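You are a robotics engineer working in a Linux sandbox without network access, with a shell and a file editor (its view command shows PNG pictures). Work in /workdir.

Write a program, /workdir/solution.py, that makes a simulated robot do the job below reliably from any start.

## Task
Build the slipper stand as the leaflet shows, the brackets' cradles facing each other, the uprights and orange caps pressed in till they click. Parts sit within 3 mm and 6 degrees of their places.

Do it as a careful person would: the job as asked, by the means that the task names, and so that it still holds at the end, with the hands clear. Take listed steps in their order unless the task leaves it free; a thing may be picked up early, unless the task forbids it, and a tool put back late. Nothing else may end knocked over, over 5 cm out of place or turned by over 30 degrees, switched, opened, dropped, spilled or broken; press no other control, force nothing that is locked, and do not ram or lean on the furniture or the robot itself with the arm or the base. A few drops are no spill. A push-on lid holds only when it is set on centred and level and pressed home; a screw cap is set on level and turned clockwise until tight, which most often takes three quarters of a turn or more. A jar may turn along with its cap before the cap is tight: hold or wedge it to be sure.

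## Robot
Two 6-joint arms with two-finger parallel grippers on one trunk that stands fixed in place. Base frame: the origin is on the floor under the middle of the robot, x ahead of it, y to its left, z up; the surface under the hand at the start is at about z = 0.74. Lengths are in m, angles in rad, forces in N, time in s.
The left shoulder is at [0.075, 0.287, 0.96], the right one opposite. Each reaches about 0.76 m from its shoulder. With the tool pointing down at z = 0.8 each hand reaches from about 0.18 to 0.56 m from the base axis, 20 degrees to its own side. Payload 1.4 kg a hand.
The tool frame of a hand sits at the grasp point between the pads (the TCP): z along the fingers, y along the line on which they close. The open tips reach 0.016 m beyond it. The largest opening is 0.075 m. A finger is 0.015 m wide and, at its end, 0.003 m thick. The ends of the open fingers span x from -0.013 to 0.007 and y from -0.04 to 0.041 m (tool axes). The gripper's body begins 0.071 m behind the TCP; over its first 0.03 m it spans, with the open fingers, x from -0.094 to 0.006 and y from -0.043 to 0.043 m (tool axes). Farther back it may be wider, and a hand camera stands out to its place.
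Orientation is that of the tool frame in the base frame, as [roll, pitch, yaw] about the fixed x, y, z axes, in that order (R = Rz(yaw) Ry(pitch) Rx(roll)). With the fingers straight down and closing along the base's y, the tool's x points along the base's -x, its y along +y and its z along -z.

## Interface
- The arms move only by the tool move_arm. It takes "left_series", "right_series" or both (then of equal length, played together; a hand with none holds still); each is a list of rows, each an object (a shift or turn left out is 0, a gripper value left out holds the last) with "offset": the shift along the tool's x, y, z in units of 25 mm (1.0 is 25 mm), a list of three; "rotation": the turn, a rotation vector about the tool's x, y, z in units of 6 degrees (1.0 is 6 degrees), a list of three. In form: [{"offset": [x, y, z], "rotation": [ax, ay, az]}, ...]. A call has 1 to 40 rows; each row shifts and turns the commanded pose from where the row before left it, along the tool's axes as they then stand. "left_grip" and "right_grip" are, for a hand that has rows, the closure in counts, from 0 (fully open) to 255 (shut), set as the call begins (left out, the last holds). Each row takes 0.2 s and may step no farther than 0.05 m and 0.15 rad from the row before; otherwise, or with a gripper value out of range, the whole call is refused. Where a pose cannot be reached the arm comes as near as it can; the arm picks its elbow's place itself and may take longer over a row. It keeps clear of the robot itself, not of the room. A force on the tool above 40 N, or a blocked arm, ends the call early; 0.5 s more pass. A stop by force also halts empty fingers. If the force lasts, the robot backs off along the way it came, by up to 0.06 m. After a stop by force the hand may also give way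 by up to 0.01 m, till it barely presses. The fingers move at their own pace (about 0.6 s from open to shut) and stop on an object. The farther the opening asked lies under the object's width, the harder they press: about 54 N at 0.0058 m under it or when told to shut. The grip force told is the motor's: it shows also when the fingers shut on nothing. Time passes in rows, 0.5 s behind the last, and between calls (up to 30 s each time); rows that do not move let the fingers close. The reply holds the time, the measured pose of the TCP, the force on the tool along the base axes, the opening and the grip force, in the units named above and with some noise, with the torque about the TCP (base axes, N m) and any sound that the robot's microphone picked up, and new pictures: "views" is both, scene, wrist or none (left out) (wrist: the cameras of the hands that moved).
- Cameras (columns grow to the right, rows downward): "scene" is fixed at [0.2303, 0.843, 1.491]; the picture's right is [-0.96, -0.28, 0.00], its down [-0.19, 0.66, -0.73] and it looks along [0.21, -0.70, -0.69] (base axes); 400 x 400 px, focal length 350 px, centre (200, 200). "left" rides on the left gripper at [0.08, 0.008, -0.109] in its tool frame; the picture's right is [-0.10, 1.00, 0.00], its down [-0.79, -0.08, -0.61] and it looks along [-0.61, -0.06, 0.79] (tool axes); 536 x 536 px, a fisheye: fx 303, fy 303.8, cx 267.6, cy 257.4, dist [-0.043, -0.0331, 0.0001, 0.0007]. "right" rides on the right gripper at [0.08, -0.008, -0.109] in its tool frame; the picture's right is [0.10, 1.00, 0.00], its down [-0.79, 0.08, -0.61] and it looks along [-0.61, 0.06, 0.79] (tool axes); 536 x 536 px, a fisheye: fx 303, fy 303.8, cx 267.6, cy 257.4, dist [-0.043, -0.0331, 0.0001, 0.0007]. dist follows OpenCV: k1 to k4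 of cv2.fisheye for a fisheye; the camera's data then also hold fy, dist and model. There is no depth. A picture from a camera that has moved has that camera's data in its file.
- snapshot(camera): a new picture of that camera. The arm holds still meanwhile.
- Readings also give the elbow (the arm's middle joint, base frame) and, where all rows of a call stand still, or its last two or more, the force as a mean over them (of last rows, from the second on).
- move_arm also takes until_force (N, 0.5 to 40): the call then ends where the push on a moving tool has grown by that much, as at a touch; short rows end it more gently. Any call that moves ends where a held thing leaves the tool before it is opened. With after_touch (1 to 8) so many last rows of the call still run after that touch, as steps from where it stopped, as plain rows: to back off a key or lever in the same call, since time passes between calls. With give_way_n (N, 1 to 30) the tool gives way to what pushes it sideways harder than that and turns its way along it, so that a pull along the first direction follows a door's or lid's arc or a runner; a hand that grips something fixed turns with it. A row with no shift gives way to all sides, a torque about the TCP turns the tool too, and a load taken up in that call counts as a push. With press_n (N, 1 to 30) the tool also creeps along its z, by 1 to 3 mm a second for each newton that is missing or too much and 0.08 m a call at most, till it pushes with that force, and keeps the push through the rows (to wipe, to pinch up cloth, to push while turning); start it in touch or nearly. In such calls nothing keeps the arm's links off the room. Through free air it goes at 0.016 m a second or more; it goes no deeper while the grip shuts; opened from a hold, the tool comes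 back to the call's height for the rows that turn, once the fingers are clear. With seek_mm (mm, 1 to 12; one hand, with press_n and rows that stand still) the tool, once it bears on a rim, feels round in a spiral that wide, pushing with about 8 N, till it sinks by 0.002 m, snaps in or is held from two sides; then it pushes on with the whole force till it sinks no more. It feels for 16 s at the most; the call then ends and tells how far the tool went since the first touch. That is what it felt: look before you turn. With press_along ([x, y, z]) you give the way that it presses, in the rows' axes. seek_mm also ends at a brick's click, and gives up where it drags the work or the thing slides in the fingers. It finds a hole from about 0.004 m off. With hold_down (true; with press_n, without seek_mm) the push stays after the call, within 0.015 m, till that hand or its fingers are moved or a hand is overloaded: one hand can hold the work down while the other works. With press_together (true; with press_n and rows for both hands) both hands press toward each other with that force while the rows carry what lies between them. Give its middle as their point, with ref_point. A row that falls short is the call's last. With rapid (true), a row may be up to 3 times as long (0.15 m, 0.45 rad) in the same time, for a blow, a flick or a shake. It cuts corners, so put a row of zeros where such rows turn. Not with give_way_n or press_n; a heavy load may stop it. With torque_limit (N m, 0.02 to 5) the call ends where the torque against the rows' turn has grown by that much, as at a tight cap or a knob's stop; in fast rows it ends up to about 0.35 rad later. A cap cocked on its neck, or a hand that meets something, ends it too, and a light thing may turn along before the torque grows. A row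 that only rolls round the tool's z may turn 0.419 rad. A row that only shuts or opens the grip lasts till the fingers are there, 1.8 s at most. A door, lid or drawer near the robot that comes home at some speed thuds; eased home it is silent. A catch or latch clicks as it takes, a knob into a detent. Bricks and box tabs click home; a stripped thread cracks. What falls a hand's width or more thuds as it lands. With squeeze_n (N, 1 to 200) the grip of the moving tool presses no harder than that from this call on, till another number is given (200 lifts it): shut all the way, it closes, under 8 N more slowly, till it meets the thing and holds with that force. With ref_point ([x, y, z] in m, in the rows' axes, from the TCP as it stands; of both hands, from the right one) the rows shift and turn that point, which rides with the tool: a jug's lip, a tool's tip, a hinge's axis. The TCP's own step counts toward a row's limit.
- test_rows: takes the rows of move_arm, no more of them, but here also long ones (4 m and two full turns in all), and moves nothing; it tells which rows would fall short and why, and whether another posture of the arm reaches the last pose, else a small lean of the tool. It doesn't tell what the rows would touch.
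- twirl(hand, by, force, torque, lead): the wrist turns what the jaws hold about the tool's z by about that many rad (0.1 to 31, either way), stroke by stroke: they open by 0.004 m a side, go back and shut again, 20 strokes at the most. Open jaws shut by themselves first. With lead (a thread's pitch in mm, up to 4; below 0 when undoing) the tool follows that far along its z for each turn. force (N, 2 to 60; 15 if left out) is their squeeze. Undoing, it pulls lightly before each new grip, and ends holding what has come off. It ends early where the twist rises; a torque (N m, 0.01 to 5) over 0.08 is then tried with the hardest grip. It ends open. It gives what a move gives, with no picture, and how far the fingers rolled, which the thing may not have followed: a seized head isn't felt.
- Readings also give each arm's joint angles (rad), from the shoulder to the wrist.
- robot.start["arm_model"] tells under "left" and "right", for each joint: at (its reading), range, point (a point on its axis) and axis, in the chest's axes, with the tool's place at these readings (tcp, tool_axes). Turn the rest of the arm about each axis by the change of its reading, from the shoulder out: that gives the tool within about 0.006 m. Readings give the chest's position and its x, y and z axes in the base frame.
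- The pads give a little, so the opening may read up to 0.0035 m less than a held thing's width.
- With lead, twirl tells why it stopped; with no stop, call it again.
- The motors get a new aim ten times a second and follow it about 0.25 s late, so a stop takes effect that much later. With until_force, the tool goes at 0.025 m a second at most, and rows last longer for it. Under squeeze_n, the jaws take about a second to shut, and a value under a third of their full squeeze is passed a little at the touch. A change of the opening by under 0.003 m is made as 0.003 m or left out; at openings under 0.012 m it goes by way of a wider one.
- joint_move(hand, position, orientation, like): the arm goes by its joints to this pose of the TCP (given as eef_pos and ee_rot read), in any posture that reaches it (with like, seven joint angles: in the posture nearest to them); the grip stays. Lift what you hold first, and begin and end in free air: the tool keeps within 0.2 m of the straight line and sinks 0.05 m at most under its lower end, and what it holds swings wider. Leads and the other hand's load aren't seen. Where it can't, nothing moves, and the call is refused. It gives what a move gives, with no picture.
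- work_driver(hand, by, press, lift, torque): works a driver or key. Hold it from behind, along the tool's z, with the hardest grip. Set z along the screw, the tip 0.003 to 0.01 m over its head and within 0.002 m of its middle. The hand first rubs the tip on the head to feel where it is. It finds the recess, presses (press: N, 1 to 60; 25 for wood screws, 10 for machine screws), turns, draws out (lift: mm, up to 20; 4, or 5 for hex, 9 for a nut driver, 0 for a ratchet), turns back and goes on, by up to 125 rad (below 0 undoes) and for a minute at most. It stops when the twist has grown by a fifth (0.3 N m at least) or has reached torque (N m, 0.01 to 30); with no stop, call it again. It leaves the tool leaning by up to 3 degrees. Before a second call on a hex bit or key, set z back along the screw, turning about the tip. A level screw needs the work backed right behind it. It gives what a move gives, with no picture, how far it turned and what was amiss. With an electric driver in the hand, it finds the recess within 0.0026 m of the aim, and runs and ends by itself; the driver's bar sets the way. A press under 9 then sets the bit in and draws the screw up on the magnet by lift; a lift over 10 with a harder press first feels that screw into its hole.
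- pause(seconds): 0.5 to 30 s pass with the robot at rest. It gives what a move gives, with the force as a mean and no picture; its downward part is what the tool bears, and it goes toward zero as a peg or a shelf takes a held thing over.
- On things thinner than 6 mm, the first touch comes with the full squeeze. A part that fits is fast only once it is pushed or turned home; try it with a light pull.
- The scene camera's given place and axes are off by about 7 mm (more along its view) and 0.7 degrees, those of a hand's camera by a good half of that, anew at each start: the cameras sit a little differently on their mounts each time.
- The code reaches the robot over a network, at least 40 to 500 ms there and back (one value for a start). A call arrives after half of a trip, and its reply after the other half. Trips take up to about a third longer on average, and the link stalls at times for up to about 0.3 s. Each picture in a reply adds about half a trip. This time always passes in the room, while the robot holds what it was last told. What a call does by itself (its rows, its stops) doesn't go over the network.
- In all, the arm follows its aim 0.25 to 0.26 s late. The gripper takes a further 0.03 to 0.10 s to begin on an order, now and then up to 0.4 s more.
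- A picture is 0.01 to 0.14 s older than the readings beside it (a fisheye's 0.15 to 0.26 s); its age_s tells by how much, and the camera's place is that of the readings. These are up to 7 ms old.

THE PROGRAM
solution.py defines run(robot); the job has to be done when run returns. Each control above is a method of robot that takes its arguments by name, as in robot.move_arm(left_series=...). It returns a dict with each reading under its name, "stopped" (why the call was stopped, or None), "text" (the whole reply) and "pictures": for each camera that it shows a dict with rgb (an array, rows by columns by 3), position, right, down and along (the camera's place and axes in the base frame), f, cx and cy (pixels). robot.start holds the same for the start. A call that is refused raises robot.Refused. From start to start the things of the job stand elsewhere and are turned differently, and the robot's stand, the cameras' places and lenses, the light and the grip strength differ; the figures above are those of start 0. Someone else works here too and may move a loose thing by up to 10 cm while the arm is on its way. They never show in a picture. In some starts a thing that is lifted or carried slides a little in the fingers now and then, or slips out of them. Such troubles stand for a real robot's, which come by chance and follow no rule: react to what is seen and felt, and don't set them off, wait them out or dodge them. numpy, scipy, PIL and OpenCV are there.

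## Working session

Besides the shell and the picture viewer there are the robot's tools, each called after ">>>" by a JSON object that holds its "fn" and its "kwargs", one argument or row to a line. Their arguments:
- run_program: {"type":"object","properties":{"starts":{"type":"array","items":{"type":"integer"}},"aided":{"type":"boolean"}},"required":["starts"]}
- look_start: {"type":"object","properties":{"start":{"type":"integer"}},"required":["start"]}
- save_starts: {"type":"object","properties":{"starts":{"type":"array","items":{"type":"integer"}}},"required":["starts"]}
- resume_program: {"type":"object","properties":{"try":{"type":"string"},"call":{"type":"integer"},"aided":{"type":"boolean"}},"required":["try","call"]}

Start 0 reads:
time_s: 0.0
left_eef_pos: [0.2519, 0.1021, 1.0169]
left_ee_rot: [-3.12, 0.0, 3.128]
left_ft_force: [1.2, 0.0, -1.1]
left_ft_torque: [0.02, 0.02, -0.01]
left_grip_width: 0.075
left_grasp_force: 0.0
left_joint angles: [0.691, 0.134, 0.0, 1.534, 1.459, 1.553, 0.675]
left_elbow: [0.1029, 0.265, 1.222]
right_eef_pos: [0.2958, -0.1609, 0.9946]
right_ee_rot: [-3.131, 0.021, -3.124]
right_ft_force: [-0.4, 0.6, -1.1]
right_ft_torque: [0.03, -0.01, 0.0]
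right_grip_width: 0.075
right_grasp_force: 0.1
right_joint angles: [0.475, 0.143, 0.0, 1.611, 1.374, 1.59, 0.456]
right_elbow: [0.1109, -0.2739, 1.2212]
chest position: [0.0001, 0.0, 0.9601]
chest axes: [[1.0, 0.0, 0.0], [0.0, 1.0, 0.0], [0.0, 0.0, 1.0]]
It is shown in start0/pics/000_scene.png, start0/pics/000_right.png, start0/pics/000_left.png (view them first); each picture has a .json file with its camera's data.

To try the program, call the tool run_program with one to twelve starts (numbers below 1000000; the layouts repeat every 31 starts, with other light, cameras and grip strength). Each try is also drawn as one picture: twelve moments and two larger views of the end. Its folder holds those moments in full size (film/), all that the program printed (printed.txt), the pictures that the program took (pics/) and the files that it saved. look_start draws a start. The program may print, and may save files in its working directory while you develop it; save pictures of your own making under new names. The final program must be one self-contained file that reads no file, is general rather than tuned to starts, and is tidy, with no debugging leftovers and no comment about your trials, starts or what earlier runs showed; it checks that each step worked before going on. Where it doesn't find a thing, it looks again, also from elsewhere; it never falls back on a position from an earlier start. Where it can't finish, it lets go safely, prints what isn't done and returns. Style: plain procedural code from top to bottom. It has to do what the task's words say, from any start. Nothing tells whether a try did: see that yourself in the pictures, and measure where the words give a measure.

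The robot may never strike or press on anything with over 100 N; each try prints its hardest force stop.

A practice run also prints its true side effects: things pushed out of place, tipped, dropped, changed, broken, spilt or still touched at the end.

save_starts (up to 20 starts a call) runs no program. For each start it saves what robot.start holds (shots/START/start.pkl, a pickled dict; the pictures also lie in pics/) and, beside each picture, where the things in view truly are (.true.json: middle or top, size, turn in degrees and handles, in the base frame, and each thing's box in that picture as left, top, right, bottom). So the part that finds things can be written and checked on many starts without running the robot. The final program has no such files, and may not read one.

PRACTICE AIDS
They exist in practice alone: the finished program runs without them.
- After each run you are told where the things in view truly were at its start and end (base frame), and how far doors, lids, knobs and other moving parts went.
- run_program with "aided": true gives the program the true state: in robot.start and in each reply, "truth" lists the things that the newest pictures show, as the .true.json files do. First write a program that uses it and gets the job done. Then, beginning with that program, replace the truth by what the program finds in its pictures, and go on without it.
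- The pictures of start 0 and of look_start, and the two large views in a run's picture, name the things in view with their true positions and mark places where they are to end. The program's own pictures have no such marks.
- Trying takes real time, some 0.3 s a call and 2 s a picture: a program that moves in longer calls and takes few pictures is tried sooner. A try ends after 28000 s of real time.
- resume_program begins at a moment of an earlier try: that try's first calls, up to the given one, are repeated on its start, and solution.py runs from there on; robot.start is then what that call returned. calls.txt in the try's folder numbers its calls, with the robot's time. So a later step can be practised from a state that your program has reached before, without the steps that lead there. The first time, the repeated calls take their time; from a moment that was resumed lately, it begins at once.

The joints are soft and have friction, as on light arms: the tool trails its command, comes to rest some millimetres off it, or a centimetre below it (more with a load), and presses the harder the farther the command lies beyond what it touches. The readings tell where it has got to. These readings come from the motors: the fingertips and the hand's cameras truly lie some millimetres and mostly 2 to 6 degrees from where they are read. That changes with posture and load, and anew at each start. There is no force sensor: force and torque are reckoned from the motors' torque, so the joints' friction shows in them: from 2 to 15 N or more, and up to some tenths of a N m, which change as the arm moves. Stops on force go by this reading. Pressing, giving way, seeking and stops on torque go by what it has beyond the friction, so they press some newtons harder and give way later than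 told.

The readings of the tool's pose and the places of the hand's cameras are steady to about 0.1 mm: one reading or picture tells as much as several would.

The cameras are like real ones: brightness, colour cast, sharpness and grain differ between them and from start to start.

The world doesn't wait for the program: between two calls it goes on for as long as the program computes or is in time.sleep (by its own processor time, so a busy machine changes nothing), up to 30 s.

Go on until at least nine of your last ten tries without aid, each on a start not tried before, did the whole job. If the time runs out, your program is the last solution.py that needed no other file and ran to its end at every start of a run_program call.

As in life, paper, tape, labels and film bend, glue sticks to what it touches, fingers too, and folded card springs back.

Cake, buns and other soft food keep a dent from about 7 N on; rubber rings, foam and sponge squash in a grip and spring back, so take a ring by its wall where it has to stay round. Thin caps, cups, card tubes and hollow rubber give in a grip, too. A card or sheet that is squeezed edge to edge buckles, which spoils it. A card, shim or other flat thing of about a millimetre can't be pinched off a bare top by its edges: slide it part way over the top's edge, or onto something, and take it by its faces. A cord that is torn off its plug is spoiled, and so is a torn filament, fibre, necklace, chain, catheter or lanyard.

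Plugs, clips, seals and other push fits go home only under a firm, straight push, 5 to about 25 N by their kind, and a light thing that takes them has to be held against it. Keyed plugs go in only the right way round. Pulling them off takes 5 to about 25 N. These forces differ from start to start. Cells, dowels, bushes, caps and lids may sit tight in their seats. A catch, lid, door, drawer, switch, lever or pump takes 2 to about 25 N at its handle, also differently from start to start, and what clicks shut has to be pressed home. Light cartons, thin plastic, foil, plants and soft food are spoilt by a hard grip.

```bash
cd /workdir; ls -laR . | head -50; cat start0/pics/*.json; nproc; free -g; python3 -c "import cv2, numpy, scipy; print(cv2.__version__, numpy.__version__, scipy.__version__)"; pip list 2>/dev/null
```

```text
.:
total 16
drwxr-xr-x  4 agent agent 4096 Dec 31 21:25 .
drwxr-xr-x 22 root  root  4096 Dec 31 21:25 ..
drwxr-xr-x  2 agent agent 4096 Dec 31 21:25 pics
drwxr-xr-x  3 agent agent 4096 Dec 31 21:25 start0

./pics:
total 8
drwxr-xr-x 2 agent agent 4096 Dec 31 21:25 .
drwxr-xr-x 4 agent agent 4096 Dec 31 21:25 ..

./start0:
total 12
drwxr-xr-x 3 agent agent 4096 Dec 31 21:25 .
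drwxr-xr-x 4 agent agent 4096 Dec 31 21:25 ..
drwxr-xr-x 2 agent agent 4096 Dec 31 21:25 pics

./start0/pics:
total 1068
drwxr-xr-x 2 agent agent   4096 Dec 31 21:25 .
drwxr-xr-x 3 agent agent   4096 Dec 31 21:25 ..
-rw-r--r-- 1 agent agent    276 Jan  1  1970 000_left.json
-rw-r--r-- 1 agent agent 387733 Jan  1  1970 000_left.png
-rw-r--r-- 1 agent agent    275 Jan  1  1970 000_right.json
-rw-r--r-- 1 agent agent 420712 Jan  1  1970 000_right.png
-rw-r--r-- 1 agent agent    196 Jan  1  1970 000_scene.json
-rw-r--r-- 1 agent agent 258769 Jan  1  1970 000_scene.png
{"position": [0.1722, 0.1141, 1.1261], "right": [0.1126, 0.9935, -0.0195], "down": [0.7866, -0.0771, 0.6127], "along": [0.6072, -0.0843, -0.7901], "f": 303.0, "cx": 267.6, "cy": 257.4, "fy": 303.8, "dist": [-0.043, -0.0331, 0.0001, 0.0007], "model": "fisheye", "age_s": 0.189}{"position": [0.2128, -0.1685, 1.1027], "right": [-0.1145, 0.9933, -0.0113], "down": [0.7723, 0.0962, 0.628], "along": [0.6248, 0.0632, -0.7782], "f": 303.0, "cx": 267.6, "cy": 257.4, "fy": 303.8, "dist": [-0.043, -0.0331, 0.0001, 0.0007], "model": "fisheye", "age_s": 0.189}{"position": [0.2303, 0.843, 1.491], "right": [-0.9588, -0.284, 0.0], "down": [-0.1947, 0.6576, -0.7278], "along": [0.2067, -0.6978, -0.6858], "f": 350.5, "cx": 200.0, "cy": 200.0, "age_s": 0.097}2
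               total        used        free      shared  buff/cache   available
Mem:               3           0           3           0           0           3
Swap:              0           0           0
4.12.0 2.3.5 1.16.1
```

View /workdir/start0/pics/000_scene.png

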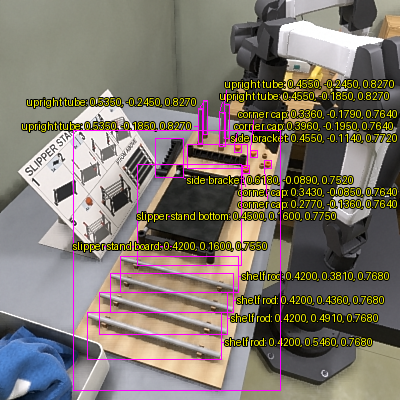

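View /workdir/start0/pics/000_right.png

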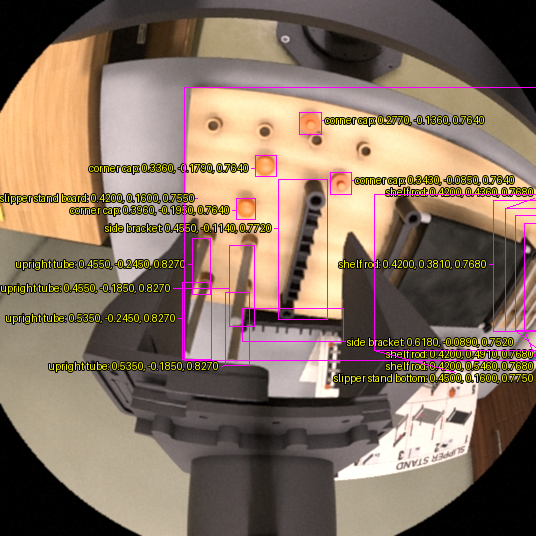

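View /workdir/start0/pics/000_left.png

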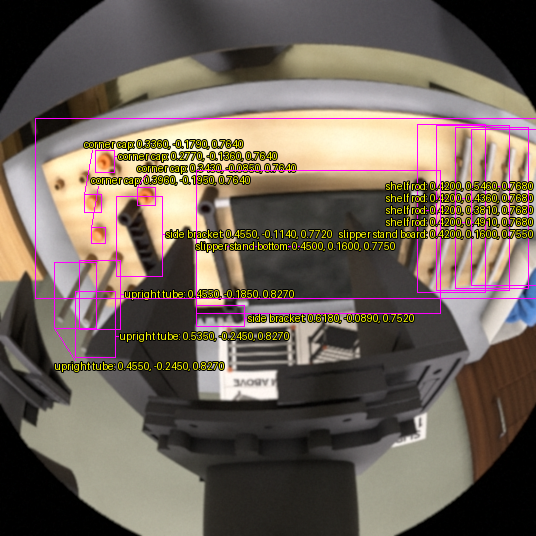

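>>> {"fn": "save_starts", "kwargs": {
  "starts": [0,1,2,3,4,5,6,7,8,9,10,11,12,13,14,15,16,17,18,19]
}}

```text
shots/0: start.pkl, pics/000_scene.true.json, pics/000_right.true.json, pics/000_left.true.json
shots/1: start.pkl, pics/000_scene.true.json, pics/000_right.true.json, pics/000_left.true.json
shots/2: start.pkl, pics/000_scene.true.json, pics/000_right.true.json, pics/000_left.true.json
shots/3: start.pkl, pics/000_scene.true.json, pics/000_right.true.json, pics/000_left.true.json
shots/4: start.pkl, pics/000_scene.true.json, pics/000_right.true.json, pics/000_left.true.json
shots/5: start.pkl, pics/000_scene.true.json, pics/000_right.true.json, pics/000_left.true.json
shots/6: start.pkl, pics/000_scene.true.json, pics/000_right.true.json, pics/000_left.true.json
shots/7: start.pkl, pics/000_scene.true.json, pics/000_right.true.json, pics/000_left.true.json
shots/8: start.pkl, pics/000_scene.true.json, pics/000_right.true.json, pics/000_left.true.json
shots/9: start.pkl, pics/000_scene.true.json, pics/000_right.true.json, pics/000_left.true.json
shots/10: start.pkl, pics/000_scene.true.json, pics/000_right.true.json, pics/000_left.true.json
shots/11: start.pkl, pics/000_scene.true.json, pics/000_right.true.json, pics/000_left.true.json
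shots/12: start.pkl, pics/000_scene.true.json, pics/000_right.true.json, pics/000_left.true.json
shots/13: start.pkl, pics/000_scene.true.json, pics/000_right.true.json, pics/000_left.true.json
shots/14: start.pkl, pics/000_scene.true.json, pics/000_right.true.json, pics/000_left.true.json
shots/15: start.pkl, pics/000_scene.true.json, pics/000_right.true.json, pics/000_left.true.json
shots/16: start.pkl, pics/000_scene.true.json, pics/000_right.true.json, pics/000_left.true.json
shots/17: start.pkl, pics/000_scene.true.json, pics/000_right.true.json, pics/000_left.true.json
shots/18: start.pkl, pics/000_scene.true.json, pics/000_right.true.json, pics/000_left.true.json
shots/19: start.pkl, pics/000_scene.true.json, pics/000_right.true.json, pics/000_left.true.json
```

>>> {"fn": "look_start", "kwargs": {
  "start": 1
}}

```text
time_s: 0.0
left_eef_pos: [0.2945, 0.4019, 0.9929]
left_ee_rot: [3.133, -0.039, -3.13]
left_ft_force: [0.2, 0.3, 0.5]
left_ft_torque: [0.03, -0.02, 0.02]
left_grip_width: 0.0751
left_grasp_force: 0.0
left_joint angles: [-0.34, 0.124, 0.0, 1.651, 1.4, 1.592, -0.328]
left_elbow: [0.1089, 0.3181, 1.2219]
right_eef_pos: [0.3112, -0.2495, 0.9928]
right_ee_rot: [-3.128, 0.012, -3.134]
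right_ft_force: [-0.8, 0.2, 0.3]
right_ft_torque: [0.01, -0.03, -0.04]
right_grip_width: 0.0751
right_grasp_force: 0.1
right_joint angles: [0.178, 0.094, 0.0, 1.674, 1.363, 1.587, 0.171]
right_elbow: [0.104, -0.292, 1.2229]
chest position: [-0.0001, 0.0001, 0.9602]
chest axes: [[1.0, 0.0004, 0.0], [-0.0004, 1.0, 0.0], [0.0, 0.0, 1.0]]
pictures: runs/002_start1/pics/000_scene.png, runs/002_start1/pics/000_right.png, runs/002_start1/pics/000_left.png
```

>>> {"fn": "save_starts", "kwargs": {
  "starts": [20,21,22,23,24,25,26,27,28,29,30]
}}

```text
shots/20: start.pkl, pics/000_scene.true.json, pics/000_right.true.json, pics/000_left.true.json
shots/21: start.pkl, pics/000_scene.true.json, pics/000_right.true.json, pics/000_left.true.json
shots/22: start.pkl, pics/000_scene.true.json, pics/000_right.true.json, pics/000_left.true.json
shots/23: start.pkl, pics/000_scene.true.json, pics/000_right.true.json, pics/000_left.true.json
shots/24: start.pkl, pics/000_scene.true.json, pics/000_right.true.json, pics/000_left.true.json
shots/25: start.pkl, pics/000_scene.true.json, pics/000_right.true.json, pics/000_left.true.json
shots/26: start.pkl, pics/000_scene.true.json, pics/000_right.true.json, pics/000_left.true.json
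shots/27: start.pkl, pics/000_scene.true.json, pics/000_right.true.json, pics/000_left.true.json
shots/28: start.pkl, pics/000_scene.true.json, pics/000_right.true.json, pics/000_left.true.json
shots/29: start.pkl, pics/000_scene.true.json, pics/000_right.true.json, pics/000_left.true.json
shots/30: start.pkl, pics/000_scene.true.json, pics/000_right.true.json, pics/000_left.true.json
```

```bash
cd /workdir; ls -R shots/0; cat shots/0/pics/000_scene.true.json; echo; python3 -c "
import pickle
s=pickle.load(open('shots/0/start.pkl','rb'))
for k,v in s.items():
    if k=='pictures':
        for c,p in v.items(): print(c,{a:(b if a!='rgb' else b.shape) for a,b in p.items()})
    else: print(k,repr(v))
"
```

```text
shots/0:
pics
start.pkl

shots/0/pics:
000_left.json
000_left.png
000_left.true.json
000_right.json
000_right.png
000_right.true.json
000_scene.json
000_scene.png
000_scene.true.json
{"time_s": 0.0, "things": [{"name": "side bracket", "centre": [0.618, -0.089, 0.752], "size": [0.025, 0.214, 0.04], "yaw": 5.0, "tilt": 90, "foot_top_z": [0.74, 0.765], "box": [155, 138, 183, 177]}, {"name": "side bracket", "centre": [0.455, -0.114, 0.772], "size": [0.025, 0.214, 0.04], "yaw": 90.0, "tilt": 0, "foot_top_z": [0.752, 0.792], "box": [187, 144, 247, 168]}, {"name": "shelf rod", "centre": [0.42, 0.381, 0.768], "size": [0.306, 0.012, 0.012], "yaw": 0.0, "tilt": 8, "foot_top_z": [0.761, 0.775], "box": [120, 256, 238, 292]}, {"name": "shelf rod", "centre": [0.42, 0.436, 0.768], "size": [0.306, 0.012, 0.012], "yaw": 0.0, "tilt": 8, "foot_top_z": [0.761, 0.775], "box": [110, 273, 233, 312]}, {"name": "shelf rod", "centre": [0.42, 0.491, 0.768], "size": [0.306, 0.012, 0.012], "yaw": 0.0, "tilt": 8, "foot_top_z": [0.761, 0.775], "box": [99, 292, 227, 334]}, {"name": "shelf rod",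 "centre": [0.42, 0.546, 0.768], "size": [0.306, 0.012, 0.012], "yaw": 0.0, "tilt": 8, "foot_top_z": [0.761, 0.775], "box": [87, 312, 221, 359]}, {"name": "upright tube", "centre": [0.455, -0.185, 0.827], "size": [0.013, 0.013, 0.15], "yaw": -90.0, "tilt": 0, "foot_top_z": [0.752, 0.902], "box": [219, 112, 225, 146]}, {"name": "upright tube", "centre": [0.455, -0.245, 0.827], "size": [0.013, 0.013, 0.15], "yaw": -90.0, "tilt": 0, "foot_top_z": [0.752, 0.902], "box": [224, 104, 229, 138]}, {"name": "upright tube", "centre": [0.535, -0.185, 0.827], "size": [0.013, 0.013, 0.15], "yaw": -90.0, "tilt": 0, "foot_top_z": [0.752, 0.902], "box": [198, 108, 202, 143]}, {"name": "upright tube", "centre": [0.535, -0.245, 0.827], "size": [0.013, 0.013, 0.15], "yaw": -90.0, "tilt": 0, "foot_top_z": [0.752, 0.902], "box": [203, 100, 207, 134]}, {"name": "corner cap", "centre": [0.396, -0.195, 0.764], "size": [0.024, 0.024, 0.024], "yaw": 113.0, "tilt": 0, "foot_top_z": [0.752, 0.776], "box": [234, 144, 241, 152]}, {"name": "corner cap", "centre": [0.343, -0.085, 0.764], "size": [0.024, 0.024, 0.024], "yaw": 58.0, "tilt": 180, "foot_top_z": [0.752, 0.776], "box": [242, 165, 249, 173]}, {"name": "corner cap", "centre": [0.336, -0.179, 0.764], "size": [0.024, 0.024, 0.024], "yaw": 24.0, "tilt": 0, "foot_top_z": [0.752, 0.776], "box": [250, 150, 257, 157]}, {"name": "corner cap", "centre": [0.277, -0.136, 0.764], "size": [0.024, 0.024, 0.024], "yaw": -152.0, "tilt": 180, "foot_top_z": [0.752, 0.776], "box": [264, 160, 271, 168]}, {"name": "slipper stand bottom", "centre": [0.45, 0.16, 0.775], "size": [0.324, 0.213, 0.046], "yaw": -90.0, "tilt": 0, "foot_top_z": [0.752, 0.798], "box": [137, 164, 241, 265]}, {"name": "slipper stand board", "centre": [0.42, 0.16, 0.755], "size": [0.88, 0.34,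 0.03], "yaw": -90.0, "tilt": 0, "foot_top_z": [0.74, 0.77], "box": [73, 130, 280, 390]}]}
stopped None
text 'time_s: 0.0\nleft_eef_pos: [0.2519, 0.1021, 1.0169]\nleft_ee_rot: [-3.12, 0.0, 3.128]\nleft_ft_force: [1.2, 0.0, -1.1]\nleft_ft_torque: [0.02, 0.02, -0.01]\nleft_grip_width: 0.075\nleft_grasp_force: 0.0\nleft_joint angles: [0.691, 0.134, 0.0, 1.534, 1.459, 1.553, 0.675]\nleft_elbow: [0.1029, 0.265, 1.222]\nright_eef_pos: [0.2958, -0.1609, 0.9946]\nright_ee_rot: [-3.131, 0.021, -3.124]\nright_ft_force: [-0.4, 0.6, -1.1]\nright_ft_torque: [0.03, -0.01, 0.0]\nright_grip_width: 0.075\nright_grasp_force: 0.1\nright_joint angles: [0.475, 0.143, 0.0, 1.611, 1.374, 1.59, 0.456]\nright_elbow: [0.1109, -0.2739, 1.2212]\nchest position: [0.0001, 0.0, 0.9601]\nchest axes: [[1.0, 0.0, 0.0], [0.0, 1.0, 0.0], [0.0, 0.0, 1.0]]'
time_s 0.0
left_eef_pos [0.2519, 0.1021, 1.0169]
left_ee_rot [-3.12, 0.0, 3.128]
left_ft_force [1.2, 0.0, -1.1]
left_ft_torque [0.02, 0.02, -0.01]
left_grip_width 0.075
left_grasp_force 0.0
left_joint angles [0.691, 0.134, 0.0, 1.534, 1.459, 1.553, 0.675]
left_elbow [0.1029, 0.265, 1.222]
right_eef_pos [0.2958, -0.1609, 0.9946]
right_ee_rot [-3.131, 0.021, -3.124]
right_ft_force [-0.4, 0.6, -1.1]
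right_ft_torque [0.03, -0.01, 0.0]
right_grip_width 0.075
right_grasp_force 0.1
right_joint angles [0.475, 0.143, 0.0, 1.611, 1.374, 1.59, 0.456]
right_elbow [0.1109, -0.2739, 1.2212]
chest position [0.0001, 0.0, 0.9601]
chest axes [[1.0, 0.0, 0.0], [0.0, 1.0, 0.0], [0.0, 0.0, 1.0]]
scene {'position': array([0.2303, 0.843 , 1.491 ]), 'right': array([-0.9588, -0.284 ,  0.    ]), 'down': array([-0.1947,  0.6576, -0.7278]), 'along': array([ 0.2067, -0.6978, -0.6858]), 'f': 350.5, 'cx': 200.0, 'cy': 200.0, 'age_s': 0.097, 'rgb': (400, 400, 3)}
right {'position': array([ 0.2128, -0.1685,  1.1027]), 'right': array([-0.1145,  0.9933, -0.0113]), 'down': array([0.7723, 0.0962, 0.628 ]), 'along': array([ 0.6248,  0.0632, -0.7782]), 'f': 303.0, 'cx': 267.6, 'cy': 257.4, 'fy': 303.8, 'dist': array([-0.043 , -0.0331,  0.0001,  0.0007]), 'model': 'fisheye', 'age_s': 0.189, 'rgb': (536, 536, 3)}
left {'position': array([0.1722, 0.1141, 1.1261]), 'right': array([ 0.1126,  0.9935, -0.0195]), 'down': array([ 0.7866, -0.0771,  0.6127]), 'along': array([ 0.6072, -0.0843, -0.7901]), 'f': 303.0, 'cx': 267.6, 'cy': 257.4, 'fy': 303.8, 'dist': array([-0.043 , -0.0331,  0.0001,  0.0007]), 'model': 'fisheye', 'age_s': 0.189, 'rgb': (536, 536, 3)}
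arm_model {'left': {'at': [0.69028, 0.13491, 0.0, 1.53432, 1.45944, 1.55404, 0.67597], 'range': [[-2.58309, 3.01942], [-1.53589, 2.05949], [0.0, 0.0], [0.03491, 3.05433], [-1.53589, 1.53589], [0.03491, 3.10669], [-2.05949, 2.05949]], 'point': [[0.06, 0.3, -0.0409], [0.0754, 0.2872, 0.0], [0.0754, 0.2872, 0.0], [0.1028, 0.2646, 0.2616], [0.2953, 0.1056, 0.2972], [0.3265, 0.0799, 0.2237], [0.296, 0.1043, 0.1879]], 'axis': [[0.0, 0.0, -1.0], [0.6368, 0.771, 0.0], [0.0, 0.0, 0.0], [0.6368, 0.771, 0.0], [0.6368, 0.771, 0.0], [0.771, -0.6367, 0.0129], [0.0007, 0.0211, 0.9998]], 'slides': [False, False, False, False, False, False, False], 'tcp': [0.2519, 0.1022, 0.057], 'tool_axes': [[-0.9999, 0.0145, 0.0004], [0.0145, 0.9997, -0.0211], [-0.0007, -0.0211, -0.9998]]}, 'right': {'at': [0.47421, 0.14312, 0.0, 1.61129, 1.37305, 1.59017, 0.45588], 'range': [[-2.58309, 3.01942], [-1.53589, 2.05949], [0.0, 0.0], [0.03491, 3.05433], [-1.53589, 1.53589], [0.03491, 3.10669], [-2.05949, 2.05949]], 'point': [[0.06, -0.3, -0.0409], [0.0778, -0.2908, 0.0], [0.0778, -0.2908, 0.0], [0.1113, -0.2737, 0.2613], [0.3353, -0.1587, 0.2756], [0.3714, -0.1402, 0.2021], [0.337, -0.1586, 0.1663]], 'axis': [[0.0, 0.0, 1.0], [-0.4566, 0.8896, 0.0], [0.0, 0.0, 0.0], [-0.4566, 0.8896, 0.0], [-0.4566, 0.8896, 0.0], [-0.8896, -0.4566, -0.0143], [0.0215, -0.0108, -0.9997]], 'slides': [False, False, False, False, False, False, False], 'tcp': [0.2959, -0.1608, 0.0344], 'tool_axes': [[-0.9996, -0.0183, -0.0214], [-0.018, 0.9998, -0.0112], [0.0215, -0.0108, -0.9997]]}}
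```

```bash
cd /workdir; mkdir -p v; python3 -c "
from PIL import Image
for s in (0,1):
  im=Image.open(f'shots/{s}/pics/000_scene.png').resize((1200,1200),Image.LANCZOS); im.save(f'v/s{s}.png')
  for h in ('left','right'):
    im=Image.open(f'shots/{s}/pics/000_{h}.png').resize((1072,1072),Image.LANCZOS); im.save(f'v/{h}{s}.png')
"
```

```text
(no output)
```

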